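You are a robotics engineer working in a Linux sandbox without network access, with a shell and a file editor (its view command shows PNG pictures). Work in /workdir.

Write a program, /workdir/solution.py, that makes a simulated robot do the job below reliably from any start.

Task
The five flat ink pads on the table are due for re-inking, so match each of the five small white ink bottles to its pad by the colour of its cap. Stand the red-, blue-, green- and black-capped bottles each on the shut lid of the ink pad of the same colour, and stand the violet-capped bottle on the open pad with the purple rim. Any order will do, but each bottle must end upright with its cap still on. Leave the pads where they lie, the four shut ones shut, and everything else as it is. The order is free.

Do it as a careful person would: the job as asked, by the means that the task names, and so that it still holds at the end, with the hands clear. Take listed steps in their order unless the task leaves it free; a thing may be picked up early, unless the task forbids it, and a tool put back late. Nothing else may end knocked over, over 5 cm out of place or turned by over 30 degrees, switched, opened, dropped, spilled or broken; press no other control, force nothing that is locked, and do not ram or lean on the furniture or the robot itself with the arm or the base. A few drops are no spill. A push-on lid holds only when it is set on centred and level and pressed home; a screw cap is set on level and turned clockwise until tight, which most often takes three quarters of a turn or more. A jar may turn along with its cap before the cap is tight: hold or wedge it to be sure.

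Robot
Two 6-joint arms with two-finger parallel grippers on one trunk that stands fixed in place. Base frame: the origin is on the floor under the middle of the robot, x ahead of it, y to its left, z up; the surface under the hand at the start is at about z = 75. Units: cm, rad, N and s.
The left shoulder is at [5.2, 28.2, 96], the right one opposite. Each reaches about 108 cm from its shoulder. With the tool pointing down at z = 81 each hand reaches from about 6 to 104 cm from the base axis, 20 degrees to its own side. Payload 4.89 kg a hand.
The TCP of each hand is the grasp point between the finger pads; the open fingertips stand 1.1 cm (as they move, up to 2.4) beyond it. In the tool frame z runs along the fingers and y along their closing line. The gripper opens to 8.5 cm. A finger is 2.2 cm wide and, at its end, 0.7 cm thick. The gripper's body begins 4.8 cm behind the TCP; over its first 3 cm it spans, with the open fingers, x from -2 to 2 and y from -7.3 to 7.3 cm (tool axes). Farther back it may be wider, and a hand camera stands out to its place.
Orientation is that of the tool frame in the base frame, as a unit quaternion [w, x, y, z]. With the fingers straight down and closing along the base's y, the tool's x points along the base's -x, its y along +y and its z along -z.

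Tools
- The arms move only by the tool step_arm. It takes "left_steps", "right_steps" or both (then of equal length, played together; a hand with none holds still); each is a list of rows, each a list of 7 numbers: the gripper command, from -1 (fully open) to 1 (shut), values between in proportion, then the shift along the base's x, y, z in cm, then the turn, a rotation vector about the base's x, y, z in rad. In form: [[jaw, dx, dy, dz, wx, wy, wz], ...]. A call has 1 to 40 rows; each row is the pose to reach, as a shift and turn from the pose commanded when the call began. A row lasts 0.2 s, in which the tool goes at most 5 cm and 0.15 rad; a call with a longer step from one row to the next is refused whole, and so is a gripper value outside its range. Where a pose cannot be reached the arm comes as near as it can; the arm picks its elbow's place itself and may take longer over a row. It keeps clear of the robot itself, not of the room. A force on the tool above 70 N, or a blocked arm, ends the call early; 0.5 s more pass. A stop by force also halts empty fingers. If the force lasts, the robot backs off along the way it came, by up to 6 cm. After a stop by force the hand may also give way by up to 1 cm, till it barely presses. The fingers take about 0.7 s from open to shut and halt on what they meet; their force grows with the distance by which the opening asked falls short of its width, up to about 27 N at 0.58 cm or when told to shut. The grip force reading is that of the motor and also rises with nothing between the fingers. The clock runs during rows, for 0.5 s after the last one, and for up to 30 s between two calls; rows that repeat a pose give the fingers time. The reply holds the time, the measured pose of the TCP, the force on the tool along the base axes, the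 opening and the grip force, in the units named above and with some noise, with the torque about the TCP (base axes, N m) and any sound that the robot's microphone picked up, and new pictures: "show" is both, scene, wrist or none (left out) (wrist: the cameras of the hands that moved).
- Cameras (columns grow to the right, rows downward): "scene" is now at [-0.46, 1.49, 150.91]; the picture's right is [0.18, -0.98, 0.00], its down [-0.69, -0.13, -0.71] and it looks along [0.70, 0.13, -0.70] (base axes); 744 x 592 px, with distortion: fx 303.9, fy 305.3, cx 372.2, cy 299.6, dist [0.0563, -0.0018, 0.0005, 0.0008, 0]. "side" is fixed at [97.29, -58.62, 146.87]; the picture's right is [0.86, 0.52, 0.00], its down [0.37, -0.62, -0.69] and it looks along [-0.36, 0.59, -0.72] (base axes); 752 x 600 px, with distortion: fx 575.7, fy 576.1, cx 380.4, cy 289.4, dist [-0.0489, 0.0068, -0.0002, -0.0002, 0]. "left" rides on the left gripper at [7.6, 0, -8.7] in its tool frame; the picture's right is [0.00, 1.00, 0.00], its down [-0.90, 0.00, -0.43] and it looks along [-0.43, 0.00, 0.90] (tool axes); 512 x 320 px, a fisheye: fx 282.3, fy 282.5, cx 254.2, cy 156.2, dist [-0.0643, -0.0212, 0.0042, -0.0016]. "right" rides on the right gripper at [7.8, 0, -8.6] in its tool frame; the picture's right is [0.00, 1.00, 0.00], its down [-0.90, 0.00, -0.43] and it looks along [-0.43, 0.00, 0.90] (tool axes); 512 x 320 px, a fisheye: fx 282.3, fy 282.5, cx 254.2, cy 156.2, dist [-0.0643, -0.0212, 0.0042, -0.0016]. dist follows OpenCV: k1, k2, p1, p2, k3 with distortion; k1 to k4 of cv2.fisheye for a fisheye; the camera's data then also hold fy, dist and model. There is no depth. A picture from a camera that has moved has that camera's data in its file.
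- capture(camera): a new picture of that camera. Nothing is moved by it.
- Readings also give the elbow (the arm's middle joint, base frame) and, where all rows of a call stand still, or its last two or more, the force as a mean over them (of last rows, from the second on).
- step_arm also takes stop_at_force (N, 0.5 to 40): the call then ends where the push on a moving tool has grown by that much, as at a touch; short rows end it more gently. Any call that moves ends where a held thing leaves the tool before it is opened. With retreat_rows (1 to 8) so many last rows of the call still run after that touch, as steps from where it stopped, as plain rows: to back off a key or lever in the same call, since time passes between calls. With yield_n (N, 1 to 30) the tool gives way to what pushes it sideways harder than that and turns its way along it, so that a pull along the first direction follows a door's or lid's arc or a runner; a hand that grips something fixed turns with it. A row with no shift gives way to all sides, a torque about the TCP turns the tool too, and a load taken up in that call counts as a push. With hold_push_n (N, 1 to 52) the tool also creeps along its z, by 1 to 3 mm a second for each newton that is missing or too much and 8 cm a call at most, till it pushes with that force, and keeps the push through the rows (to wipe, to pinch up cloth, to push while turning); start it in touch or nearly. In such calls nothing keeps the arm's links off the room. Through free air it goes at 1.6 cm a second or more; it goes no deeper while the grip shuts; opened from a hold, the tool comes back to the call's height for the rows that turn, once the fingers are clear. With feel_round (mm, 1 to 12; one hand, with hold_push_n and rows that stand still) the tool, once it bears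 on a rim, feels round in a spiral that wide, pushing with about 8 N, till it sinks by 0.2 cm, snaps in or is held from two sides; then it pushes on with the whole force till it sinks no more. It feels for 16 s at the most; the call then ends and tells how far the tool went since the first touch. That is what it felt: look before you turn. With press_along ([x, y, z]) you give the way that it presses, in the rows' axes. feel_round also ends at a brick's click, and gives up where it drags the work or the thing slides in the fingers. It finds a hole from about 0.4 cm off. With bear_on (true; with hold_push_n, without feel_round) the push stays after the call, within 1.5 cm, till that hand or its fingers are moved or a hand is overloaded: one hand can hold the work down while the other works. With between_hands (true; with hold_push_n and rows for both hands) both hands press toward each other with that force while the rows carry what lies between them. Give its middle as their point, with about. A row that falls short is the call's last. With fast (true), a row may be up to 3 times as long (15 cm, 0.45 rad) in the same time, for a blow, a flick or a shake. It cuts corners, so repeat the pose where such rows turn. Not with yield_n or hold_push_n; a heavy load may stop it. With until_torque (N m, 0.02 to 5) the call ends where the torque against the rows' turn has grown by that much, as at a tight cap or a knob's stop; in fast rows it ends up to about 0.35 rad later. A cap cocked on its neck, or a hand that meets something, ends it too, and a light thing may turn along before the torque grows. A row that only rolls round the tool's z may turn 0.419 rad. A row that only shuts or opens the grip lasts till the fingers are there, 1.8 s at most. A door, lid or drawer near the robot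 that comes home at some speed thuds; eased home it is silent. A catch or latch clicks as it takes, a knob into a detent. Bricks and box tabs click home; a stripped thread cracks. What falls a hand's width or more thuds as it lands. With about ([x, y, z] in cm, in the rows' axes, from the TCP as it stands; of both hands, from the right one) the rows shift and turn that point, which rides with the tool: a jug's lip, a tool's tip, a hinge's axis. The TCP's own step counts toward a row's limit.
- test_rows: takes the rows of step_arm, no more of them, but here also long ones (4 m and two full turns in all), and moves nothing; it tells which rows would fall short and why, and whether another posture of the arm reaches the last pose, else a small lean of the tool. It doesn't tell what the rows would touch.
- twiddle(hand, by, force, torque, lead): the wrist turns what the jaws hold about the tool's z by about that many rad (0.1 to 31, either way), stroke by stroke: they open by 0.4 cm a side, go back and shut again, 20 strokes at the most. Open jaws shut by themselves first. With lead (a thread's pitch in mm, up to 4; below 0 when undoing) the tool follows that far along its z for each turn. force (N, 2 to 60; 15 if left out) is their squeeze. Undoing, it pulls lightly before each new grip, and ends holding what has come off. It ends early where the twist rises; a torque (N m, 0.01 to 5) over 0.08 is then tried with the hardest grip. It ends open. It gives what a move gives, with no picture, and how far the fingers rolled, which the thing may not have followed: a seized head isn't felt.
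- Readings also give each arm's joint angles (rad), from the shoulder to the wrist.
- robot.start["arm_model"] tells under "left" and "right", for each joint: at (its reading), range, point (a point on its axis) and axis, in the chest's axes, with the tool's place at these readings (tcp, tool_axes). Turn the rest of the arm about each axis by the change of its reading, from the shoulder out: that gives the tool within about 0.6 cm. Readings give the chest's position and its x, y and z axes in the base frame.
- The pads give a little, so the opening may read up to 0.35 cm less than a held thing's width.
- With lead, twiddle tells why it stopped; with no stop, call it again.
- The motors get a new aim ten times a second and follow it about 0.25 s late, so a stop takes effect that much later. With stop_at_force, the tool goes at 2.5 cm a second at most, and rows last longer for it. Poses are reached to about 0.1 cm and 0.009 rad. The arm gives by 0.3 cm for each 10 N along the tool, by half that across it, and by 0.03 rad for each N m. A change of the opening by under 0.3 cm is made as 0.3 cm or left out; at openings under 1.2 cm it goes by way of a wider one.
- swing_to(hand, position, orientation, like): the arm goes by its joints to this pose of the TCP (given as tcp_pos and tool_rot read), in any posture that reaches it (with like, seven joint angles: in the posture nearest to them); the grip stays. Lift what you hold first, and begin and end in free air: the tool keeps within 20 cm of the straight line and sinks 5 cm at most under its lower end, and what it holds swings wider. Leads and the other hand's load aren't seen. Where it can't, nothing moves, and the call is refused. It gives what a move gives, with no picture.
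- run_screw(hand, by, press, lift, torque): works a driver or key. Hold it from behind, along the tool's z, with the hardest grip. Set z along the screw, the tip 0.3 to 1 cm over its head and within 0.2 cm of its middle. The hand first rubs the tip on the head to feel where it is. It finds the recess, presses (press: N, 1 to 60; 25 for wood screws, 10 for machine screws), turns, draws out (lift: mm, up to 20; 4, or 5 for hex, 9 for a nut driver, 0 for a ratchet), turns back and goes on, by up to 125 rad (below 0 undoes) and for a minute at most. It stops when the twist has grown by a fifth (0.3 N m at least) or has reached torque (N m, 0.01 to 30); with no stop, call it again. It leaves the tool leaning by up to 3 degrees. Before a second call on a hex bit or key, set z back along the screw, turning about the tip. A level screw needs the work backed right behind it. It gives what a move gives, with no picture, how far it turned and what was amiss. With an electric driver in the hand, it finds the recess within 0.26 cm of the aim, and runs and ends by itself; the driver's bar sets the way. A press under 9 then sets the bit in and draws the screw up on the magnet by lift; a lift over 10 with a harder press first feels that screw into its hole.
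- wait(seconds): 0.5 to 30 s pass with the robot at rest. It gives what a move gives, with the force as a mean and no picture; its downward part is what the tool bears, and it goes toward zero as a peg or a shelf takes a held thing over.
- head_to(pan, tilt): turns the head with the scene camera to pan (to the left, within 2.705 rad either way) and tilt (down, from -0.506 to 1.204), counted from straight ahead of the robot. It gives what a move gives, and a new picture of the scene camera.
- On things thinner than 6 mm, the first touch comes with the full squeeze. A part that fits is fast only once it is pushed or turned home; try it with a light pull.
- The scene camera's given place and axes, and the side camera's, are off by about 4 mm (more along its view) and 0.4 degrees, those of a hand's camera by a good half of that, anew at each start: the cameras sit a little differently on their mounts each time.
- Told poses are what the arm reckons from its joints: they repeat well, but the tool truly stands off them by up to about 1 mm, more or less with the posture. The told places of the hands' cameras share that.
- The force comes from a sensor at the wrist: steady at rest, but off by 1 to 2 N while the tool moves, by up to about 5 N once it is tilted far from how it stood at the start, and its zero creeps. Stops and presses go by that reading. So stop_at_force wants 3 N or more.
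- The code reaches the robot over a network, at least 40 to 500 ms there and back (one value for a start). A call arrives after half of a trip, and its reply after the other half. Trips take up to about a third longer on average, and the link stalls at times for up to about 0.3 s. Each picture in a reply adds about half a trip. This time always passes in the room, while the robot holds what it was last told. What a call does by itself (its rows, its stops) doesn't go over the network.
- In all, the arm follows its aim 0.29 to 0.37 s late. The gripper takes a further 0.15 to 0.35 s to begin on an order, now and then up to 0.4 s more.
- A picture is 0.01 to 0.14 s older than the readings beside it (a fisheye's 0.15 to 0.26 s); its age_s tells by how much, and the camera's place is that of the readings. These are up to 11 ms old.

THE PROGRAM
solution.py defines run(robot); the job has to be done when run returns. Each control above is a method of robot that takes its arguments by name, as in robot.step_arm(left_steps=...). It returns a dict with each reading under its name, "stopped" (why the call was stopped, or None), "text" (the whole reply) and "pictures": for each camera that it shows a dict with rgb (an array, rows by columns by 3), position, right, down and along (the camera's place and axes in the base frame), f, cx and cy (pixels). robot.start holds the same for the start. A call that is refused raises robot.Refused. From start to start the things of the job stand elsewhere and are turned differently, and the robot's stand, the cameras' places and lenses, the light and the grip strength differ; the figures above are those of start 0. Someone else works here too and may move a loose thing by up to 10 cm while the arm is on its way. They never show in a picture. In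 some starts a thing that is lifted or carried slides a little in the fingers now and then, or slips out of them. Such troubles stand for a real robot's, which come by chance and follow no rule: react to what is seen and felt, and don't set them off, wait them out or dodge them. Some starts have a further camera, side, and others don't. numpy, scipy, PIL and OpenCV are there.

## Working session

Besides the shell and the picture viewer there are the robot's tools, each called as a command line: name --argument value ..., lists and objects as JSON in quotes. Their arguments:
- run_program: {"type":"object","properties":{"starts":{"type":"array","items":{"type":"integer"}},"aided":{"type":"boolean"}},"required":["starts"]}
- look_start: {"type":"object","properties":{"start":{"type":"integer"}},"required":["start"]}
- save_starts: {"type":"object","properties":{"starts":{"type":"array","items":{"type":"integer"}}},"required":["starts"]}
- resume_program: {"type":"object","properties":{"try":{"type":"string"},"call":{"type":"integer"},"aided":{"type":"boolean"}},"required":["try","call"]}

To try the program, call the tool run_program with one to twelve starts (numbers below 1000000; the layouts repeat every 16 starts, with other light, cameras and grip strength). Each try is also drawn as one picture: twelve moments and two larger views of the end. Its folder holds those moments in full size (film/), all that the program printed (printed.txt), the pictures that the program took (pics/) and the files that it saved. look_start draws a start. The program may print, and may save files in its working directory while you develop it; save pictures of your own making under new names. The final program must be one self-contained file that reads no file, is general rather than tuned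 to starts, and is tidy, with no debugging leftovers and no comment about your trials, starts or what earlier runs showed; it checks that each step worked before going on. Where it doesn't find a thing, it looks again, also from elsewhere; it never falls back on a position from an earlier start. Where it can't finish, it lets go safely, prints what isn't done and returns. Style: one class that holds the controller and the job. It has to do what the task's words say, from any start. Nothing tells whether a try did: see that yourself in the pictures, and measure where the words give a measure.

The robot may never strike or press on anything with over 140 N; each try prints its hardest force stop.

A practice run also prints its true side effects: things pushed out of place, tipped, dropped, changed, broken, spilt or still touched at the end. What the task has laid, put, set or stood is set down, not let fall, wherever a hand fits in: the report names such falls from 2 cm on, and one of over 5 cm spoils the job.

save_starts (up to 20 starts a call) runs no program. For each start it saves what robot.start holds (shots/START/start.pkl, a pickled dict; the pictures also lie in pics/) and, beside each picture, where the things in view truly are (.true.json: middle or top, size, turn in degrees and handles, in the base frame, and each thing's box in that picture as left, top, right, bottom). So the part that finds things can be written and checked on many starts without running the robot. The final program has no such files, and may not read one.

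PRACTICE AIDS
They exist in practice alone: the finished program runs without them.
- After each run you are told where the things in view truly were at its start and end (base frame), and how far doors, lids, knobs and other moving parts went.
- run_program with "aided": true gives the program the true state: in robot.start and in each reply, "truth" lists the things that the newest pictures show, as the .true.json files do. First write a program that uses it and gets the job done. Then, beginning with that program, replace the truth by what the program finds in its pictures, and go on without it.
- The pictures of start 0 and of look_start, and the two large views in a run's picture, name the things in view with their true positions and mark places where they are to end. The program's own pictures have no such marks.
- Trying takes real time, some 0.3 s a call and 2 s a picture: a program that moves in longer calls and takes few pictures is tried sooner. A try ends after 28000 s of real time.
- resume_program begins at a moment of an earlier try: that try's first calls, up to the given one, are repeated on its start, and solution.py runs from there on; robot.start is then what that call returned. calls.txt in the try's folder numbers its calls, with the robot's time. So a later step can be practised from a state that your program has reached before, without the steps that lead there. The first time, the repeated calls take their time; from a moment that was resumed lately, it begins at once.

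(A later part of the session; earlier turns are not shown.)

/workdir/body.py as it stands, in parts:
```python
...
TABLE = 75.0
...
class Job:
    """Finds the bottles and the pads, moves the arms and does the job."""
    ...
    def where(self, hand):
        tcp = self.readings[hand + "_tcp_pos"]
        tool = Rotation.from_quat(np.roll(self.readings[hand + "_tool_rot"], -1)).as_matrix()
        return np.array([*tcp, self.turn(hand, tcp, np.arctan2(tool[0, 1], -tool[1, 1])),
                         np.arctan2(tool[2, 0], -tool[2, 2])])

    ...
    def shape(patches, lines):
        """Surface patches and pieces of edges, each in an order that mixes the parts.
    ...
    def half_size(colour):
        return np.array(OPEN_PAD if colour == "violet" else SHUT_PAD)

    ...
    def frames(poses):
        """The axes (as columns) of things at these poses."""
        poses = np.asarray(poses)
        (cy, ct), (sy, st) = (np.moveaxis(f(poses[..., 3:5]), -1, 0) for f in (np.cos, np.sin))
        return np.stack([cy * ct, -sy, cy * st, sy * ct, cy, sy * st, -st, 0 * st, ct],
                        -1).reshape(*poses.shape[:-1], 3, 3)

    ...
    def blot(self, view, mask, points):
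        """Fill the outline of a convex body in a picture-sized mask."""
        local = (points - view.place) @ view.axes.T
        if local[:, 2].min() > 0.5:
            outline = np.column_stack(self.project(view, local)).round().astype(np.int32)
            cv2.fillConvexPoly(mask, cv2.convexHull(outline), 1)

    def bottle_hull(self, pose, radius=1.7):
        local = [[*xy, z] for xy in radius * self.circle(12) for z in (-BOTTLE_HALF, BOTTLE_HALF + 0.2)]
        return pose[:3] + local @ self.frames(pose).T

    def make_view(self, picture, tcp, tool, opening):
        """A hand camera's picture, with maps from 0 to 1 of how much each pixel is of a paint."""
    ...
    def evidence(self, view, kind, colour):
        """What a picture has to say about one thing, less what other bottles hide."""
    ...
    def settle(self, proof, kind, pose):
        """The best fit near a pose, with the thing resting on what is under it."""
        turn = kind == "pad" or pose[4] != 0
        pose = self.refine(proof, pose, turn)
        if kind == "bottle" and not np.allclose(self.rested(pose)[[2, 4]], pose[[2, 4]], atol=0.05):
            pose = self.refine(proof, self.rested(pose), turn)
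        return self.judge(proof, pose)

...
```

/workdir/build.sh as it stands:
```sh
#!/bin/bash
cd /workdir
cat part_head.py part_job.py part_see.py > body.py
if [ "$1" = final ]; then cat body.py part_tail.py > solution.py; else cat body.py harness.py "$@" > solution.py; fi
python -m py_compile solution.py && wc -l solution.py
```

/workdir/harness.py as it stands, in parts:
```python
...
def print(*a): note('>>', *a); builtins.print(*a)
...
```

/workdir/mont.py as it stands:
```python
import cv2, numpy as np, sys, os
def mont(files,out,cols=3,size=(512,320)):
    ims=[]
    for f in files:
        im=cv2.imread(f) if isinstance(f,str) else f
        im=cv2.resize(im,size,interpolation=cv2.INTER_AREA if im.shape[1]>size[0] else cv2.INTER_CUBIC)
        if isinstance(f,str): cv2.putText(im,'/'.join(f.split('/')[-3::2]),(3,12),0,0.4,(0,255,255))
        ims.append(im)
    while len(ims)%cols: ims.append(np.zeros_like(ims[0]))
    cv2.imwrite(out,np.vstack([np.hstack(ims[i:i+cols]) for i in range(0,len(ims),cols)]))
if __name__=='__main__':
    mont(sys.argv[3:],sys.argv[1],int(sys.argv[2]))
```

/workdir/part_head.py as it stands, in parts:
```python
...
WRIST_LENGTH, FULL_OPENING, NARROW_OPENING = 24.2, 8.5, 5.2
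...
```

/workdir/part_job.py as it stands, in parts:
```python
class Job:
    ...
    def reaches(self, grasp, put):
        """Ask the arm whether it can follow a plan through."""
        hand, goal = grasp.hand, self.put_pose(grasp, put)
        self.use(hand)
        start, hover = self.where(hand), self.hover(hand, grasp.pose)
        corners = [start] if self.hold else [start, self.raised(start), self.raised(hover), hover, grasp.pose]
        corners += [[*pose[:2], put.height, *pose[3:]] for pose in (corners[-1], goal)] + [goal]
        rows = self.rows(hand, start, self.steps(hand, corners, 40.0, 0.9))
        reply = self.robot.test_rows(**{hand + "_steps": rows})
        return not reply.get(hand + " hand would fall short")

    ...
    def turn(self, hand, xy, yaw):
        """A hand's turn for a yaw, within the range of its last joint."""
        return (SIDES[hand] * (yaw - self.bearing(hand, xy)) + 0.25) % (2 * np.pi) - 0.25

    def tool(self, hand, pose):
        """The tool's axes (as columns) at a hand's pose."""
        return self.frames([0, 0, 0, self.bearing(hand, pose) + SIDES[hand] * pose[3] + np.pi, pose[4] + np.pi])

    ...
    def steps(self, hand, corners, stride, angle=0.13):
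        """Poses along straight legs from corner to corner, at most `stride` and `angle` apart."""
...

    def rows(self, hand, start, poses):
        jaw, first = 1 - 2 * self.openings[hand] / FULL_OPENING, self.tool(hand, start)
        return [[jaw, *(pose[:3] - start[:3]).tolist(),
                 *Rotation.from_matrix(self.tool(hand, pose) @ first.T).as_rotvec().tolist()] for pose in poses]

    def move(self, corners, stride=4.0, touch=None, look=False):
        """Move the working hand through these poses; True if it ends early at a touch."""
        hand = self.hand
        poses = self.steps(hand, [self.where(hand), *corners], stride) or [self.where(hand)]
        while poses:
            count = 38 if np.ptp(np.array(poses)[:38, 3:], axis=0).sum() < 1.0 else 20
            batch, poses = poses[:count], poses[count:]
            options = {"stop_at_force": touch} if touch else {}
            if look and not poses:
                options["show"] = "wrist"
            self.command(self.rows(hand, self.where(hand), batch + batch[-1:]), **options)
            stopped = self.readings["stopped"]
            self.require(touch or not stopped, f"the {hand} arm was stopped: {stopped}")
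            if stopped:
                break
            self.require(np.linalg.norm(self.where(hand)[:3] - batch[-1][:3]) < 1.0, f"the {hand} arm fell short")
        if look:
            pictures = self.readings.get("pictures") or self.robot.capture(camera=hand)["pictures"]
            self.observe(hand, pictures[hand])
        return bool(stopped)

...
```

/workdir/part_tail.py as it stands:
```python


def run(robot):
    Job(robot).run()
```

run_program --starts '[0]' --aided true

```text
start 0: the program ran to its end; ended at 16 s after 13 calls; force stops 0; side effects: none; picture: runs/005_start0/film.png
truly, at the start (base frame, cm): roll-on pad ink middle [65.0, -10.0, 79.2], turned -90.0 degrees; hinged ink pad middle [83.7, 31.6, 75.6], turned 63.0 degrees; roll-on pad ink middle [65.0, -22.0, 79.2], turned -90.0 degrees; hinged ink pad middle [75.1, 7.6, 75.6], turned 27.0 degrees; roll-on pad ink middle [65.0, 26.0, 79.2], turned -90.0 degrees; hinged ink pad middle [79.9, -7.0, 75.6], turned 128.0 degrees; roll-on pad ink middle [65.0, 14.0, 79.2], turned -90.0 degrees; hinged ink pad middle [74.8, -29.9, 75.6], turned 108.0 degrees; roll-on pad ink middle [65.0, 2.0, 79.2], turned -90.0 degrees; stamp pad middle [90.6, -20.2, 75.7], turned -86.0 degrees; ink bottle cap middle [65.0, 26.0, 82.5], turned -90.0 degrees; ink bottle cap middle [65.0, 14.0, 82.5], turned -90.0 degrees; ink bottle cap middle [65.0, -22.0, 82.5], turned -90.0 degrees; ink bottle cap middle [65.0, -10.0, 82.5], turned -90.0 degrees; ink bottle cap middle [65.0, 2.0, 82.5], turned -90.0 degrees; red ink pad lid middle [83.8, 31.6, 76.4], turned to -0.0 degrees (shut 0.0, open 125.0)
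truly, at the end (base frame, cm): roll-on pad ink middle [65.0, -10.0, 79.2], turned -90.0 degrees; hinged ink pad middle [83.7, 31.6, 75.6], turned 63.0 degrees; roll-on pad ink middle [65.0, -22.0, 79.2], turned -90.0 degrees; hinged ink pad middle [75.1, 7.6, 75.6], turned 27.0 degrees; roll-on pad ink middle [65.0, 26.0, 79.2], turned -90.0 degrees; hinged ink pad middle [79.9, -7.0, 75.6], turned 128.0 degrees; roll-on pad ink middle [65.0, 14.0, 79.2], turned -90.0 degrees; hinged ink pad middle [74.8, -29.9, 75.6], turned 108.0 degrees; roll-on pad ink middle [65.0, 2.0, 79.2], turned -90.0 degrees; stamp pad middle [90.6, -20.2, 75.7], turned -86.0 degrees; ink bottle cap middle [65.0, -22.0, 82.5], turned -90.0 degrees; ink bottle cap middle [65.0, -10.0, 82.5], turned -90.0 degrees; ink bottle cap middle [65.0, 2.0, 82.5], turned -90.0 degrees; black ink pad lid middle [74.9, -29.9, 76.4], turned to -0.0 degrees (shut 0.0, open 125.0); green ink pad lid middle [80.0, -7.0, 76.4], turned to -0.0 degrees (shut 0.0, open 125.0); ink bottle cap middle [65.0, 14.0, 82.5], turned -90.0 degrees
truly, parts that move: red ink pad lid turns from 0 (shut) to 125 (open) degrees: -0 at the start, -0 to -0 on the way, -0 at the end; black ink pad lid turns from 0 (shut) to 125 (open) degrees: -0 at the start, -0 to -0 on the way, -0 at the end; green ink pad lid turns from 0 (shut) to 125 (open) degrees: -0 at the start, -0 to -0 on the way, -0 at the end
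```

```bash
cd /workdir && cut -c1-900 runs/005_start0/out.txt
```

```text
  cmd t1.1 left 2 [ 66.03  24.93 106.09   2.86  -0.  ] w 8.51   
  cmd t6.0 left 21 [ 42.67  49.98 107.7    1.06   0.  ] w 8.51   
  cmd t7.7 left 5 [ 38.01  55.02 108.01   0.71  -0.  ] w 8.51   
  cmd t12.6 right 21 [ 62.81 -19.6  100.84   0.55   0.44] w 8.51   
  cmd t14.1 right 4 [ 63.99 -17.96 100.01   0.2    0.5 ] w 8.51   
ok 1 {'stopped': None, 'text': 'every row is in reach', 'every row is in reach': '', 'truth': [{'name': 'roll-on pad ink', 'centre': [65.0, -10.0, 79.2], 'size': [3.0, 2.9, 8.4], 'yaw': -90.0, 'tilt': 0, 'foot_top_z': [75.0, 83.4]}, {'name': 'hinged ink pad', 'centre': [83.7, 31.6, 75.6], 'size': [10.4, 6.8, 1.1], 'yaw': 63.0, 'tilt': 0, 'foot_top_z': [75.0, 76.1]}, {'name': 'roll-on pad ink', 'centre': [65.0, -22.0, 79.2], 'size': [3.0, 2.9, 8.4], 'yaw': -90.0, 'tilt': 0, 'foot_top_z': [75.0, 83.4]}, {'name': 'hinged ink pad', 'centre': [75.1, 7.6, 75.6], 'size': [10.4, 6.8, 1.1], 'yaw': 27.0, 'tilt': 0, 'foot_top_z': [75.0, 76.1]}, {'name': 'roll-on pad ink', 'centre': [65.0, 26.0, 79.2], 'size': [3.0, 2.9, 8.4], 'yaw': -90.0, 'tilt': 0, 'foot_top_z': [75.0, 83.4]}, {'name': 'hinged ink pad', 'centre': [79.9, -7.0, 75.6], 'size': [10.4, 6.8, 1.1], 'yaw': 128.0, 'tilt': 0, 'foot_top_z':
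roll 7 {'stopped': None, 'text': 'right hand would fall short: row 4, 5, 6, 7 (row 4: joint 6 at its end (1 is at the shoulder); short by 0.1 cm and 2.793 rad; another posture of the arm reaches the last pose)', 'right hand would fall short': 'row 4, 5, 6, 7 (row 4: joint 6 at its end (1 is at the shoulder); short by 0.1 cm and 2.793 rad; another posture of the arm reaches the last pose)', 'truth': [{'name': 'roll-on pad ink', 'centre': [65.0, -10.0, 79.2], 'size': [3.0, 2.9, 8.4], 'yaw': -90.0, 'tilt': 0, 'foot_top_z': [75.0, 83.4]}, {'name': 'hinged ink pad', 'centre': [83.7, 31.6, 75.6], 'size': [10.4, 6.8, 1.1], 'yaw': 63.0, 'tilt': 0, 'foot_top_z': [75.0, 76.1]}, {'name': 'roll-on pad ink', 'centre': [65.0, -22.0, 79.2], 'size': [3.0, 2.9, 8.4], 'yaw': -90.0, 'tilt': 0, 'foot_top_z': [75.0, 83.4]}, {'name': 'hinged ink pad', 'centre': [75.1, 7.6, 75.6], 'size': [10.4, 6.8, 1.1], 'ya
overroll 8 {'stopped': None, 'text': 'right hand would fall short: row 4, 5, 6, 7, 8 (row 4: joint 6 at its end (1 is at the shoulder); short by 0.1 cm and 2.74 rad; another posture of the arm reaches the last pose)', 'right hand would fall short': 'row 4, 5, 6, 7, 8 (row 4: joint 6 at its end (1 is at the shoulder); short by 0.1 cm and 2.74 rad; another posture of the arm reaches the last pose)', 'truth': [{'name': 'roll-on pad ink', 'centre': [65.0, -10.0, 79.2], 'size': [3.0, 2.9, 8.4], 'yaw': -90.0, 'tilt': 0, 'foot_top_z': [75.0, 83.4]}, {'name': 'hinged ink pad', 'centre': [83.7, 31.6, 75.6], 'size': [10.4, 6.8, 1.1], 'yaw': 63.0, 'tilt': 0, 'foot_top_z': [75.0, 76.1]}, {'name': 'roll-on pad ink', 'centre': [65.0, -22.0, 79.2], 'size': [3.0, 2.9, 8.4], 'yaw': -90.0, 'tilt': 0, 'foot_top_z': [75.0, 83.4]}, {'name': 'hinged ink pad', 'centre': [75.1, 7.6, 75.6], 'size': [10.4, 6.8, 1
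neg 1 {'stopped': None, 'text': 'right hand would fall short: row 1 (row 1: joint 6 at its end (1 is at the shoulder); short by 0.1 cm and 0.349 rad; another posture of the arm reaches the last pose)', 'right hand would fall short': 'row 1 (row 1: joint 6 at its end (1 is at the shoulder); short by 0.1 cm and 0.349 rad; another posture of the arm reaches the last pose)', 'truth': [{'name': 'roll-on pad ink', 'centre': [65.0, -10.0, 79.2], 'size': [3.0, 2.9, 8.4], 'yaw': -90.0, 'tilt': 0, 'foot_top_z': [75.0, 83.4]}, {'name': 'hinged ink pad', 'centre': [83.7, 31.6, 75.6], 'size': [10.4, 6.8, 1.1], 'yaw': 63.0, 'tilt': 0, 'foot_top_z': [75.0, 76.1]}, {'name': 'roll-on pad ink', 'centre': [65.0, -22.0, 79.2], 'size': [3.0, 2.9, 8.4], 'yaw': -90.0, 'tilt': 0, 'foot_top_z': [75.0, 83.4]}, {'name': 'hinged ink pad', 'centre': [75.1, 7.6, 75.6], 'size': [10.4, 6.8, 1.1], 'yaw': 27.0, 'tilt': 0
far 2 {'stopped': None, 'text': 'right hand would fall short: row 2 (row 2: joint 3 at its end (1 is at the shoulder); short by 11.7 cm and 0.017 rad; no clear posture reaches the last pose from here)', 'right hand would fall short': 'row 2 (row 2: joint 3 at its end (1 is at the shoulder); short by 11.7 cm and 0.017 rad; no clear posture reaches the last pose from here)', 'truth': [{'name': 'roll-on pad ink', 'centre': [65.0, -10.0, 79.2], 'size': [3.0, 2.9, 8.4], 'yaw': -90.0, 'tilt': 0, 'foot_top_z': [75.0, 83.4]}, {'name': 'hinged ink pad', 'centre': [83.7, 31.6, 75.6], 'size': [10.4, 6.8, 1.1], 'yaw': 63.0, 'tilt': 0, 'foot_top_z': [75.0, 76.1]}, {'name': 'roll-on pad ink', 'centre': [65.0, -22.0, 79.2], 'size': [3.0, 2.9, 8.4], 'yaw': -90.0, 'tilt': 0, 'foot_top_z': [75.0, 83.4]}, {'name': 'hinged ink pad', 'centre': [75.1, 7.6, 75.6], 'size': [10.4, 6.8, 1.1], 'yaw': 27.0, 'tilt':
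far then ok 4 {'stopped': None, 'text': 'right hand would fall short: row 2, 3 (row 2: joint 3 at its end (1 is at the shoulder); short by 11.7 cm and 0.017 rad; another posture of the arm reaches the last pose)', 'right hand would fall short': 'row 2, 3 (row 2: joint 3 at its end (1 is at the shoulder); short by 11.7 cm and 0.017 rad; another posture of the arm reaches the last pose)', 'truth': [{'name': 'roll-on pad ink', 'centre': [65.0, -10.0, 79.2], 'size': [3.0, 2.9, 8.4], 'yaw': -90.0, 'tilt': 0, 'foot_top_z': [75.0, 83.4]}, {'name': 'hinged ink pad', 'centre': [83.7, 31.6, 75.6], 'size': [10.4, 6.8, 1.1], 'yaw': 63.0, 'tilt': 0, 'foot_top_z': [75.0, 76.1]}, {'name': 'roll-on pad ink', 'centre': [65.0, -22.0, 79.2], 'size': [3.0, 2.9, 8.4], 'yaw': -90.0, 'tilt': 0, 'foot_top_z': [75.0, 83.4]}, {'name': 'hinged ink pad', 'centre': [75.1, 7.6, 75.6], 'size': [10.4, 6.8, 1.1], 'yaw':
{'stopped': None, 'text': 'taken', 'taken': '', 'truth': [{'name': 'roll-on pad ink', 'centre': [65.0, -10.0, 79.2], 'size': [3.0, 2.9, 8.4], 'yaw': -90.0, 'tilt': 0, 'foot_top_z': [75.0, 83.4]}, {'name': 'hinged ink pad', 'centre': [83.7, 31.6, 75.6], 'size': [10.4, 6.8, 1.1], 'yaw': 63.0, 'tilt': 0, 'foot_top_z': [75.0, 76.1]}, {'name': 'roll-on pad ink', 'centre': [65.0, -22.0, 79.2], 'size': [3.0, 2.9, 8.4], 'yaw': -90.0, 'tilt': 0, 'foot_top_z': [75.0, 83.4]}, {'name': 'hinged ink pad', 'centre': [75.1, 7.6, 75.6], 'size': [10.4, 6.8, 1.1], 'yaw': 27.0, 'tilt': 0, 'foot_top_z': [75.0, 76.1]}, {'name': 'roll-on pad ink', 'centre': [65.0, 26.0, 79.2], 'size': [3.0, 2.9, 8.4], 'yaw': -90.0, 'tilt': 0, 'foot_top_z': [75.0, 83.4]}, {'name': 'hinged ink pad', 'centre': [79.9, -7.0, 75.6], 'size': [10.4, 6.8, 1.1], 'yaw': 128.0, 'tilt': 0, 'foot_top_z': [75.0, 76.1]}, {'name': 'roll-on pad
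  cmd t16.2 right 2 [ 64.01 -18.04  99.99   0.2    0.5 ] w 5.2   
{'stopped': None, 'pictures': {}}
```

```bash
cd /workdir && python - <<'E'
s=open('part_job.py').read()
a=s.index("    def rows(self"); b=s.index("    def move(self")
s=s[:a]+'''    def rows(self, hand, start, poses):
        """Poses as rows for the arm, with rotation vectors that run on past half a turn."""
        jaw, first = 1 - 2 * self.openings[hand] / FULL_OPENING, self.tool(hand, start)
        rows, last = [], np.zeros(3)
        for pose in poses:
            short = Rotation.from_matrix(self.tool(hand, pose) @ first.T).as_rotvec()
            long = short * (1 - 2 * np.pi / max(np.linalg.norm(short), 1e-6))
            last = min(short, long, key=lambda vector: np.linalg.norm(vector - last))
            rows.append([jaw, *(pose[:3] - start[:3]).tolist(), *last.tolist()])
        return rows

'''+s[b:]
s=s.replace("self.steps(hand, corners, 40.0, 0.9)","self.steps(hand, corners, 40.0, 0.6)")
open('part_job.py','w').write(s)
E
./build.sh
```

```text
941 solution.py
```

run_program --starts '[0]' --aided true

```text
start 0: the program ran to its end; ended at 220 s after 95 calls; force stops 0; side effects: none; picture: runs/006_start0/film.png
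truly, at the start (base frame, cm): roll-on pad ink middle [65.0, -10.0, 79.2], turned -90.0 degrees; hinged ink pad middle [83.7, 31.6, 75.6], turned 63.0 degrees; roll-on pad ink middle [65.0, -22.0, 79.2], turned -90.0 degrees; hinged ink pad middle [75.1, 7.6, 75.6], turned 27.0 degrees; roll-on pad ink middle [65.0, 26.0, 79.2], turned -90.0 degrees; hinged ink pad middle [79.9, -7.0, 75.6], turned 128.0 degrees; roll-on pad ink middle [65.0, 14.0, 79.2], turned -90.0 degrees; hinged ink pad middle [74.8, -29.9, 75.6], turned 108.0 degrees; roll-on pad ink middle [65.0, 2.0, 79.2], turned -90.0 degrees; stamp pad middle [90.6, -20.2, 75.7], turned -86.0 degrees; ink bottle cap middle [65.0, 26.0, 82.5], turned -90.0 degrees; ink bottle cap middle [65.0, 14.0, 82.5], turned -90.0 degrees; ink bottle cap middle [65.0, -22.0, 82.5], turned -90.0 degrees; ink bottle cap middle [65.0, -10.0, 82.5], turned -90.0 degrees; ink bottle cap middle [65.0, 2.0, 82.5], turned -90.0 degrees; red ink pad lid middle [83.8, 31.6, 76.4], turned to -0.0 degrees (shut 0.0, open 125.0)
truly, at the end (base frame, cm): roll-on pad ink middle [83.9, 31.4, 80.9], turned 163.0 degrees; hinged ink pad middle [83.7, 31.6, 75.6], turned 63.0 degrees; roll-on pad ink middle [74.9, 7.0, 80.9], turned -80.0 degrees; hinged ink pad middle [75.1, 7.6, 75.6], turned 27.0 degrees; roll-on pad ink middle [79.9, -6.9, 80.9], turned -108.0 degrees; hinged ink pad middle [79.9, -7.0, 75.6], turned 128.0 degrees; roll-on pad ink middle [74.8, -30.0, 80.9], turned -127.0 degrees; hinged ink pad middle [74.8, -29.9, 75.6], turned 108.0 degrees; roll-on pad ink middle [91.0, -19.8, 80.4], turned -142.0 degrees; stamp pad middle [90.6, -20.2, 75.7], turned -86.0 degrees
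truly, parts that move: red ink pad lid turns from 0 (shut) to 125 (open) degrees: -0 at the start, -0 to -0 on the way, -0 at the end; blue ink pad lid turns from 0 (shut) to 125 (open) degrees: -0 at the start, -0 to -0 on the way, -0 at the end; black ink pad lid turns from 0 (shut) to 125 (open) degrees: -0 at the start, -0 to -0 on the way, -0 at the end; green ink pad lid turns from 0 (shut) to 125 (open) degrees: -0 at the start, -0 to -0 on the way, -0 at the end
Setback: the red bottle slipped from the fingers
Setback: the red bottle slipped from the fingers
All five bottles stand on their pads.
```

```bash
cd /workdir && cut -c1-220 runs/006_start0/out.txt | head -150
```

```text
  cmd t1.1 right 2 [ 55.09 -30.11 106.13   2.91  -0.  ] w 8.51   
  cmd t6.0 right 21 [ 40.83 -50.9  107.69   1.07   0.  ] w 8.51   
  cmd t7.7 right 5 [ 38.   -54.94 108.01   0.7   -0.01] w 8.51   
  cmd t12.6 left 21 [ 64.2   18.61 109.63   0.44   0.46] w 8.51   
  cmd t13.9 left 3 [ 64.    18.   110.02   0.2    0.5 ] w 8.51   
 pic 0 travel 2.4s 7 new p.blue [75.3   7.72  0.  ]; new p.green [80.08 -6.7   0.  ]; new p.red [83.7  31.52  0.  ]; new b.violet [65.38  2.07  0.  ]; new b.blue [ 65.45 -21.7    0.  ]; new b.green [65.3  25.85  0.  ]; n
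  cmd t17.4 left 2 [ 64.    17.99 110.01   0.2    0.5 ] w 8.51   
  cmd t20.9 left 14 [ 38.    54.97 107.98   0.7    0.  ] w 8.51   
  cmd t24.4 right 14 [ 64.01 -18.02 110.01   0.2    0.5 ] w 8.51   
 pic 1 travel 1.0s 10 new p.violet [ 91.63 -19.7    0.  ]; new p.black [ 75.37 -29.45   0.  ]; new b.black [65.7 15.   0. ]
 plan 0.1s violet right [65.75  2.74 79.3   0.7   0.5 ] open 8.5  -> None turn 0.20 lean 0.50 standing cost 0.3 1.1
  cmd t27.8 right 8 [63.74 -5.85 87.01  0.7   0.5 ] w 8.51   
 pic 2 travel 0.1s 10 
 plan 0.1s violet right [65.22  2.82 79.3   0.7   0.5 ] open 8.5  -> None turn 0.20 lean 0.50 standing cost 0.3 1.1
  cmd t33.9 right 14 [65.22  2.79 79.41  0.7   0.5 ] w 8.51 5  
 pic 3 pick 0.0s 10 
  cmd t35.0 right 2 [65.05  2.54 79.38  0.7   0.5 ] w 8.51 5  
  cmd t36.9 right 2 [65.05  2.56 79.4   0.7   0.5 ] w 3.13   
  cmd t38.4 right 4 [65.09  2.56 85.82  0.7   0.5 ] w 3.13   
  cmd t41.4 right 11 [ 83.98 -13.54  85.79   0.35   0.5 ] w 3.13   
 pic 4 carry 0.1s 9 
  cmd t43.2 right 5 [ 91.41 -19.38  85.81   0.2    0.5 ] w 3.13   
 pic 5 carry 0.0s 9 
  cmd t48.4 right 27 [ 91.46 -19.4   80.62   0.2    0.5 ] w 3.13 3 stopped in row 23 (right hand): the force on the tool changed by as much as was asked; the commanded pose now lies on the row's line, as far along as the
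 pic 6 lower 0.1s 9 
  cmd t50.0 right 2 [ 91.46 -19.4   80.62   0.2    0.5 ] w 5.24   
  cmd t52.1 right 7 [ 83.5  -23.35  88.35   0.2    0.51] w 5.24   
 pic 7 deliver 0.1s 10 
 plan 0.0s blue right [ 65.45 -21.7   79.3    0.2    0.5 ] open 8.5  -> None turn 0.20 lean 0.50 standing cost 0.1 0.6
  cmd t55.0 right 10 [ 57.82 -26.1   87.     0.2    0.5 ] w 8.51   
 pic 8 travel 0.1s 10 
 plan 0.0s blue right [ 65.75 -21.55  79.3    0.2    0.5 ] open 8.5  -> None turn 0.20 lean 0.50 standing cost 0.1 0.6
  cmd t61.0 right 14 [ 65.77 -21.55  79.46   0.2    0.5 ] w 8.51 5  
 pic 9 pick 0.1s 10 
  cmd t63.2 right 2 [ 65.85 -21.56  79.46   0.2    0.5 ] w 3.13   
  cmd t64.7 right 4 [ 65.77 -21.6   85.84   0.2    0.5 ] w 2.69   
  cmd t65.7 right 2 [ 65.8  -21.6   88.02   0.2    0.5 ] w 2.69   
  cmd t68.6 right 11 [75.12 -1.27 88.03  0.2   0.5 ] w 2.69   
 pic 10 carry 0.1s 9 
  cmd t70.5 right 5 [75.69  8.2  88.06  0.2   0.5 ] w 2.69   
 pic 11 carry 0.1s 9 
  cmd t73.9 right 35 [75.75  8.17 85.28  0.2   0.5 ] w 2.69 3 stopped in row 14 (right hand): the force on the tool changed by as much as was asked; the commanded pose now lies on the row's line, as far along as the tool
 pic 12 lower 0.1s 9 
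  cmd t75.2 right 23 [75.74  8.17 85.28  0.2   0.5 ] w 2.69 3 stopped in row 3 (right hand): the force on the tool changed by as much as was asked; the commanded pose now lies on the row's line, as far along as the tool 
 pic 13 lower 0.1s 9 
  cmd t76.9 right 2 [75.74  8.17 85.28  0.2   0.5 ] w 5.24   
  cmd t79.0 right 7 [69.75  1.77 93.03  0.2   0.5 ] w 5.24   
 pic 14 deliver 0.1s 10 
 plan 0.0s black right [65.32 14.92 79.3   0.2   0.5 ] open 8.5  -> None turn 0.20 lean 0.50 standing cost 0.3 0.0
  cmd t80.9 right 5 [60.26  7.71 86.98  0.19  0.5 ] w 8.51   
 pic 15 travel 0.1s 10 
 plan 0.0s black right [65.32 14.69 79.3   0.2   0.5 ] open 8.5  -> None turn 0.20 lean 0.50 standing cost 0.3 0.0
  cmd t86.9 right 14 [65.34 14.68 79.43  0.2   0.5 ] w 8.51 5  
 pic 16 pick 0.1s 10 
  cmd t89.2 right 2 [65.29 14.64 79.41  0.2   0.5 ] w 3.15   
  cmd t90.7 right 4 [65.36 14.64 85.92  0.2   0.5 ] w 2.71   
  cmd t91.8 right 2 [65.36 14.65 88.    0.2   0.5 ] w 2.71   
  cmd t95.9 right 17 [ 75.15 -19.97  88.01   0.2    0.5 ] w 2.71   
 pic 17 carry 0.1s 9 
  cmd t97.7 right 5 [ 75.33 -29.5   88.03   0.2    0.5 ] w 2.71   
 pic 18 carry 0.1s 9 
  cmd t101.2 right 34 [ 75.36 -29.48  85.18   0.2    0.5 ] w 2.71 3 stopped in row 14 (right hand): the force on the tool changed by as much as was asked; the commanded pose now lies on the row's line, as far along as th
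 pic 19 lower 0.0s 9 
  cmd t102.3 right 23 [ 75.36 -29.47  85.18   0.2    0.5 ] w 2.71 3 stopped in row 3 (right hand): the force on the tool changed by as much as was asked; the commanded pose now lies on the row's line, as far along as the
 pic 20 lower 0.0s 9 
  cmd t103.9 right 2 [ 75.36 -29.47  85.18   0.2    0.5 ] w 5.2   
  cmd t106.0 right 7 [ 67.11 -32.72  92.95   0.2    0.5 ] w 5.2   
 pic 21 deliver 0.1s 10 
  cmd t107.6 right 2 [ 67.12 -32.72  92.95   0.2    0.5 ] w 8.51   
  cmd t110.5 right 11 [ 38.06 -54.91 107.93   0.69   0.  ] w 8.51   
 plan 0.1s green left [65.3  26.91 79.3   0.2   0.5 ] open 8.5  -> None turn 0.20 lean 0.50 standing cost 0.6 1.0
  cmd t113.8 left 13 [57.3  30.71 87.08  0.2   0.5 ] w 8.51   
 pic 22 travel 0.0s 10 
 plan 0.1s green left [65.07 26.01 79.3   0.2   0.5 ] open 8.5  -> None turn 0.20 lean 0.50 standing cost 0.1 1.0
  cmd t119.9 left 14 [65.1 26.  79.3  0.2  0.5] w 8.51 5  
 pic 23 pick 0.1s 10 
  cmd t121.9 left 2 [65.1  26.   79.31  0.2   0.5 ] w 2.99   
  cmd t123.4 left 4 [65.09 26.   85.92  0.2   0.5 ] w 2.99   
  cmd t126.9 left 14 [73.25 -1.25 85.93  0.2   0.5 ] w 2.99   
 pic 24 carry 0.1s 9 
  cmd t128.7 left 5 [79.91 -6.95 86.    0.2   0.5 ] w 2.99   
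 pic 25 carry 0.1s 9 
  cmd t133.8 left 26 [79.98 -6.99 80.93  0.2   0.5 ] w 2.99 3 stopped in row 22 (left hand): the force on the tool changed by as much as was asked; the commanded pose now lies on the row's line, as far along as the tool 
 pic 26 lower 0.1s 9 
  cmd t135.5 left 2 [79.98 -7.   80.93  0.2   0.5 ] w 5.24   
  cmd t137.6 left 7 [73.8  -0.85 88.68  0.2   0.5 ] w 5.24   
 pic 27 deliver 0.1s 10 
 plan 0.0s red left [ 65.38 -10.08  79.3    0.2    0.5 ] open 8.5  -> None turn 0.20 lean 0.50 standing cost 0.2 0.1
  cmd t139.9 left 7 [60.   -3.05 87.02  0.2   0.5 ] w 8.51   
 pic 28 travel 0.2s 10 
 plan 0.0s red left [ 65.08 -10.    79.3    0.2    0.5 ] open 8.5  -> None turn 0.20 lean 0.50 standing cost 0.2 0.1
  cmd t146.0 left 14 [ 65.04 -10.02  79.29   0.19   0.5 ] w 8.51 5  
 pic 29 pick 0.1s 10 
  cmd t148.2 left 2 [ 65.04 -10.02  79.31   0.2    0.5 ] w 2.99   
  cmd t149.7 left 4 [ 65.03 -10.01  86.07   0.2    0.5 ] w 0.0  stopped in row 4 (left hand): the held thing left the tool; the commanded pose is now the measured one 
>> Setback: the red bottle slipped from the fingers
  cmd t151.5 left 2 [ 65.03 -10.01  86.07   0.2    0.5 ] w 5.2   
  cmd t152.6 left 2 [ 65.06 -10.    90.     0.2    0.5 ] w 5.2   
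  cmd t154.3 left 5 [59.05  1.97 97.98  0.2   0.5 ] w 8.51   
 pic 30 travel 0.3s 10 MOVED bottle red [ 65.03 -10.01  79.4    0.     0.  ]->[59.15 -2.22 76.5   2.18  1.57]
 plan 0.1s red left [58.64 -1.5  77.65  0.26  0.8 ] open 8.5  -> None turn 2.20 lean -0.77 standing cost 0.0 0.7
  cmd t156.7 left 6 [52.44  7.22 82.43  0.27  0.79] w 8.51   
 pic 31 travel 0.1s 10 
 plan 0.1s red left [58.71 -1.66 77.65  0.25  0.8 ] open 8.5  -> None turn 2.20 lean -0.77 standing cost 0.0 0.7
  cmd t162.8 left 14 [58.67 -1.65 77.63  0.24  0.8 ] w 8.51 5  
 pic 32 pick 0.1s 10 
  cmd t164.9 left 2 [58.67 -1.65 77.62  0.24  0.8 ] w 2.99   
  cmd t166.8 left 6 [58.68 -1.67 88.04  0.24  0.8 ] w 2.97   
  cmd t170.4 left 21 [66.12  8.4  88.07  0.86  0.31] w 0.0  stopped in row 16 (left hand): the held thing left the tool; the commanded pose is now the measured one HEARD
>> Setback: the red bottle slipped from the fingers
  cmd t172.2 left 2 [66.11  8.41 88.06  0.86  0.31] w 5.2   
  cmd t173.3 left 2 [66.1   8.42 90.    0.86  0.31] w 5.2   
  cmd t175.8 left 9 [60.15 -3.58 97.96  0.2   0.5 ] w 8.49   
 pic 33 travel 0.2s 9 
  cmd t178.1 left 7 [60.08 20.37 98.07  0.2   0.5 ] w 8.49   
 pic 34 travel 0.2s 10 MOVED bottle red [66.12  8.4  79.4   0.    0.  ]->[65.08  6.84 76.5   1.74  1.57]
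 plan 0.1s red left [64.93  7.71 77.65  0.87  0.8 ] open 5.2  -> None turn 2.20 lean -0.77 standing cost 0.8 0.5
  cmd t181.1 left 9 [63.07 18.22 82.35  0.86  0.79] w 5.2   
 pic 35 travel 0.1s 10 
 plan 0.1s red left [64.99  7.49 77.65  0.85  0.8 ] open 5.2  -> None turn 2.20 lean -0.77 standing cost 0.7 0.5
  cmd t187.1 left 14 [64.97  7.51 77.71  0.85  0.8 ] w 5.2 5  
 pic 36 pick 0.1s 10 
  cmd t188.9 left 2 [64.96  7.5  77.71  0.85  0.8 ] w 2.99   
  cmd t190.8 left 6 [64.98  7.49 88.01  0.85  0.8 ] w 2.99   
  cmd t194.3 left 14 [77.2  23.43 88.03  1.77 -0.27] w 2.99   
 pic 37 carry 0.0s 9 
  cmd t196.4 left 7 [82.82 30.76 87.96  2.2  -0.77] w 2.99   
 pic 38 carry 0.0s 9 
  cmd t202.4 left 30 [83.01 30.51 81.9   2.2  -0.77] w 2.99 3 stopped in row 27 (left hand): the force on the tool changed by as much as was asked; the commanded pose now lies on the row's line, as far along as the tool 
 pic 39 lower 0.0s 9 
  cmd t204.2 left 2 [83.01 30.51 81.9   2.2  -0.77] w 5.24   
  cmd t206.3 left 7 [79.66 27.13 92.58  2.2  -0.77] w 5.24   
 pic 40 deliver 0.0s 10 
  cmd t211.2 left 21 [77.86  0.06 97.6   0.38  0.38] w 8.51   
  cmd t212.5 left 3 [77.78 -2.71 97.92  0.19  0.5 ] w 8.51   
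 pic 41 travel 0.2s 7 
  cmd t214.8 left 7 [78.12 19.67 97.96  0.2   0.5 ] w 8.51   
 pic 42 travel 0.1s 10 
  cmd t216.1 left 2 [78.12 19.64 97.95  0.2   0.5 ] w 8.51   
  cmd t219.7 left 15 [ 37.98  54.97 108.09   0.7    0.  ] w 8.51   
>> All five bottles stand on their pads.
time 219.7
```

```bash
cd /workdir && cat > lib.py <<'E'
import pickle,glob,os,sys,functools
exec(compile(open('/workdir/body.py').read(),'body','exec'))
from mont import mont
np.set_printoptions(precision=2,suppress=True,linewidth=200)
START=pickle.load(open('/workdir/shots/0/start.pkl','rb'))
def job(): return Job(SimpleNamespace(start=START,Refused=KeyError))
def load(run):
    L=pickle.load(open(run+'/log.pkl','rb'))
    for e in L: e['pic']['rgb']=cv2.imdecode(e['pic']['png'],1)
    return L
def truth_poses(e):
    P={k:np.array([*t['centre'][:2],TABLE+Job.half_size(k)[2],np.radians(t['yaw']),0]) for k,t in e['P'].items()}
    B={k:np.array([*t['centre'][:2],t['centre'][2]+0.2,0,0]) for k,t in e['B'].items() if t['tilt']<10}
    return P,B
def view_old(J,e): return J.make_view(e['pic'],np.array(e['tcp']),Rotation.from_quat(np.roll(e['rot'],-1)).as_matrix(),e['width'])
def view_new(J,e):
    J.readings=e['readings']; J.hold=e['hold']; h=e['hand']; p=J.where(h)
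    J.pads.clear(); J.pads.update(e['before'][0]); J.bottles.clear(); J.bottles.update(e['before'][1]); J.sure=dict(e['before'][2])
    return J.make_view(e['pic'],p[:3],J.tool(h,p),e['readings'][h+'_grip_width'])
def draw(J,v,e,pads,bottles,sure=None,gain=1.4):
    im=np.clip(e['pic']['rgb'][...,::-1]*gain,0,255).astype(np.uint8).copy()
    for kind,D in(('pad',pads),('bottle',bottles)):
        for c,p in D.items():
            m=np.zeros(im.shape[:2],np.uint8); h=J.half_size(c)
            J.blot(v,m,J.bottle_hull(p,1.5) if kind=='bottle' else p[:3]+np.array(list(product(*zip(-h,h))))@J.frames(p).T)
            cs,_=cv2.findContours(m,cv2.RETR_LIST,cv2.CHAIN_APPROX_NONE); cv2.drawContours(im,cs,-1,(0,255,255) if sure is None or (kind,c) in sure else (0,0,255),1)
    return im
E
cat > t8.py <<'E'
from lib import *
J=job(); A=[]
for run in sorted(glob.glob('runs/00[34]_*')):
    L=[e for e in load(run) if e['cam']!='scene']; R={}
    for e in L:
        if e['tag'] not in('down','pre7'): continue
        P,B=truth_poses(e); c=min(B,key=lambda k:np.linalg.norm(B[k][:3]-e['tcp']))
        v=view_old(J,e); J.pads.update(P); J.bottles.clear()
        f=J.settle(J.evidence(v,'bottle',c),'bottle',B[c]+[0.3,0.3,0,0,0])
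        T=Rotation.from_quat(np.roll(e['rot'],-1)).as_matrix(); yaw=np.arctan2(T[0,1],-T[1,1]); d=np.array([np.cos(yaw),np.sin(yaw)]); err=f.pose[:2]-B[c][:2]
        if e['tag']=='down': R.setdefault(e['cam'],[]).append((err@d,err@[-d[1],d[0]],f.match)); A.append((err@d,err@[-d[1],d[0]],f.match,f.blur))
    print(run[5:],*[f"{h}: "+' '.join('(%.2f %.2f %.2f)'%x for x in R[h]) for h in R])
print(np.mean(A,0),np.std(A,0),np.min(A,0))
E
python t8.py
```

```text
003_start0 right: (0.54 0.03 0.90) (0.54 0.08 0.87) (0.54 0.01 0.89) left: (0.16 -0.03 0.86) (1.07 -0.14 0.71)
003_start1 right: (0.88 -0.25 0.70) (-0.11 -0.11 0.87) (-0.18 -0.14 0.89) left: (-0.04 -0.06 0.86) (-0.10 0.02 0.86) (-0.06 0.04 0.84)
003_start2 right: (0.00 0.00 0.88) (0.98 0.22 0.66) (1.15 -0.42 0.71) left: (0.02 0.44 0.90) (0.03 0.27 0.90)
003_start3 right: (0.04 0.06 0.90) (0.93 -0.25 0.76) (1.02 -0.27 0.74) left: (0.87 -0.10 0.76) (0.90 -0.03 0.75)
004_start10 right: (-0.13 0.08 0.90) (-0.17 -0.03 0.89) (-0.17 -0.01 0.89) left: (-0.13 -0.19 0.91) (-0.16 -0.18 0.89)
004_start11 right: (-0.30 -0.08 0.88) (-0.17 -0.15 0.88) (-0.23 -0.07 0.88) left: (-0.16 0.03 0.90) (-0.14 0.10 0.90)
004_start12 right: (-0.23 0.04 0.90) (-0.27 -0.04 0.91) (-0.23 -0.07 0.89) left: (0.08 -0.15 0.90) (0.10 -0.20 0.91)
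004_start13 right: (-0.02 0.10 0.89) (-0.06 -0.05 0.88) (0.87 -0.02 0.73) left: (1.00 -0.10 0.79) (0.14 -0.09 0.90)
004_start14 right: (-0.20 -0.06 0.90) (-0.21 -0.09 0.91) (-0.06 -0.04 0.90) left: (-0.21 0.34 0.89) (-0.24 0.30 0.89)
004_start15 right: (-0.12 -0.20 0.91) (-0.17 -0.26 0.90) (-0.08 -0.15 0.89) left: (0.03 0.17 0.89) (0.91 -0.14 0.69)
004_start4 right: (-0.31 -0.05 0.88) (-0.17 -0.03 0.89) (0.75 -0.26 0.74) left: (-0.21 -0.03 0.90) (-0.31 -0.04 0.90)
004_start5 right: (-0.19 0.12 0.91) (-0.20 0.12 0.90) (0.87 0.02 0.74) left: (-0.29 0.11 0.90) (-0.17 0.16 0.90)
004_start6 right: (0.17 0.00 0.90) (0.15 -0.16 0.89) (0.21 -0.04 0.88) left: (0.01 0.17 0.90) (0.02 0.10 0.90)
004_start7 right: (-0.12 0.09 0.90) (-0.17 -0.03 0.91) (-0.11 0.03 0.90) left: (0.01 -0.11 0.86) (-0.10 0.04 0.89)
004_start8 right: (0.00 0.00 0.90) (-0.01 -0.10 0.90) (1.05 -0.18 0.72) left: (0.91 0.05 0.76) (0.03 0.10 0.90)
004_start9 right: (-0.00 0.00 0.90) (-0.00 0.00 0.89) (0.10 -0.02 0.90) left: (-0.12 0.09 0.87) (-0.10 0.04 0.89)
[ 0.13 -0.02  0.86 14.29] [0.43 0.14 0.06 1.65] [-0.31 -0.42  0.66 11.32]
```

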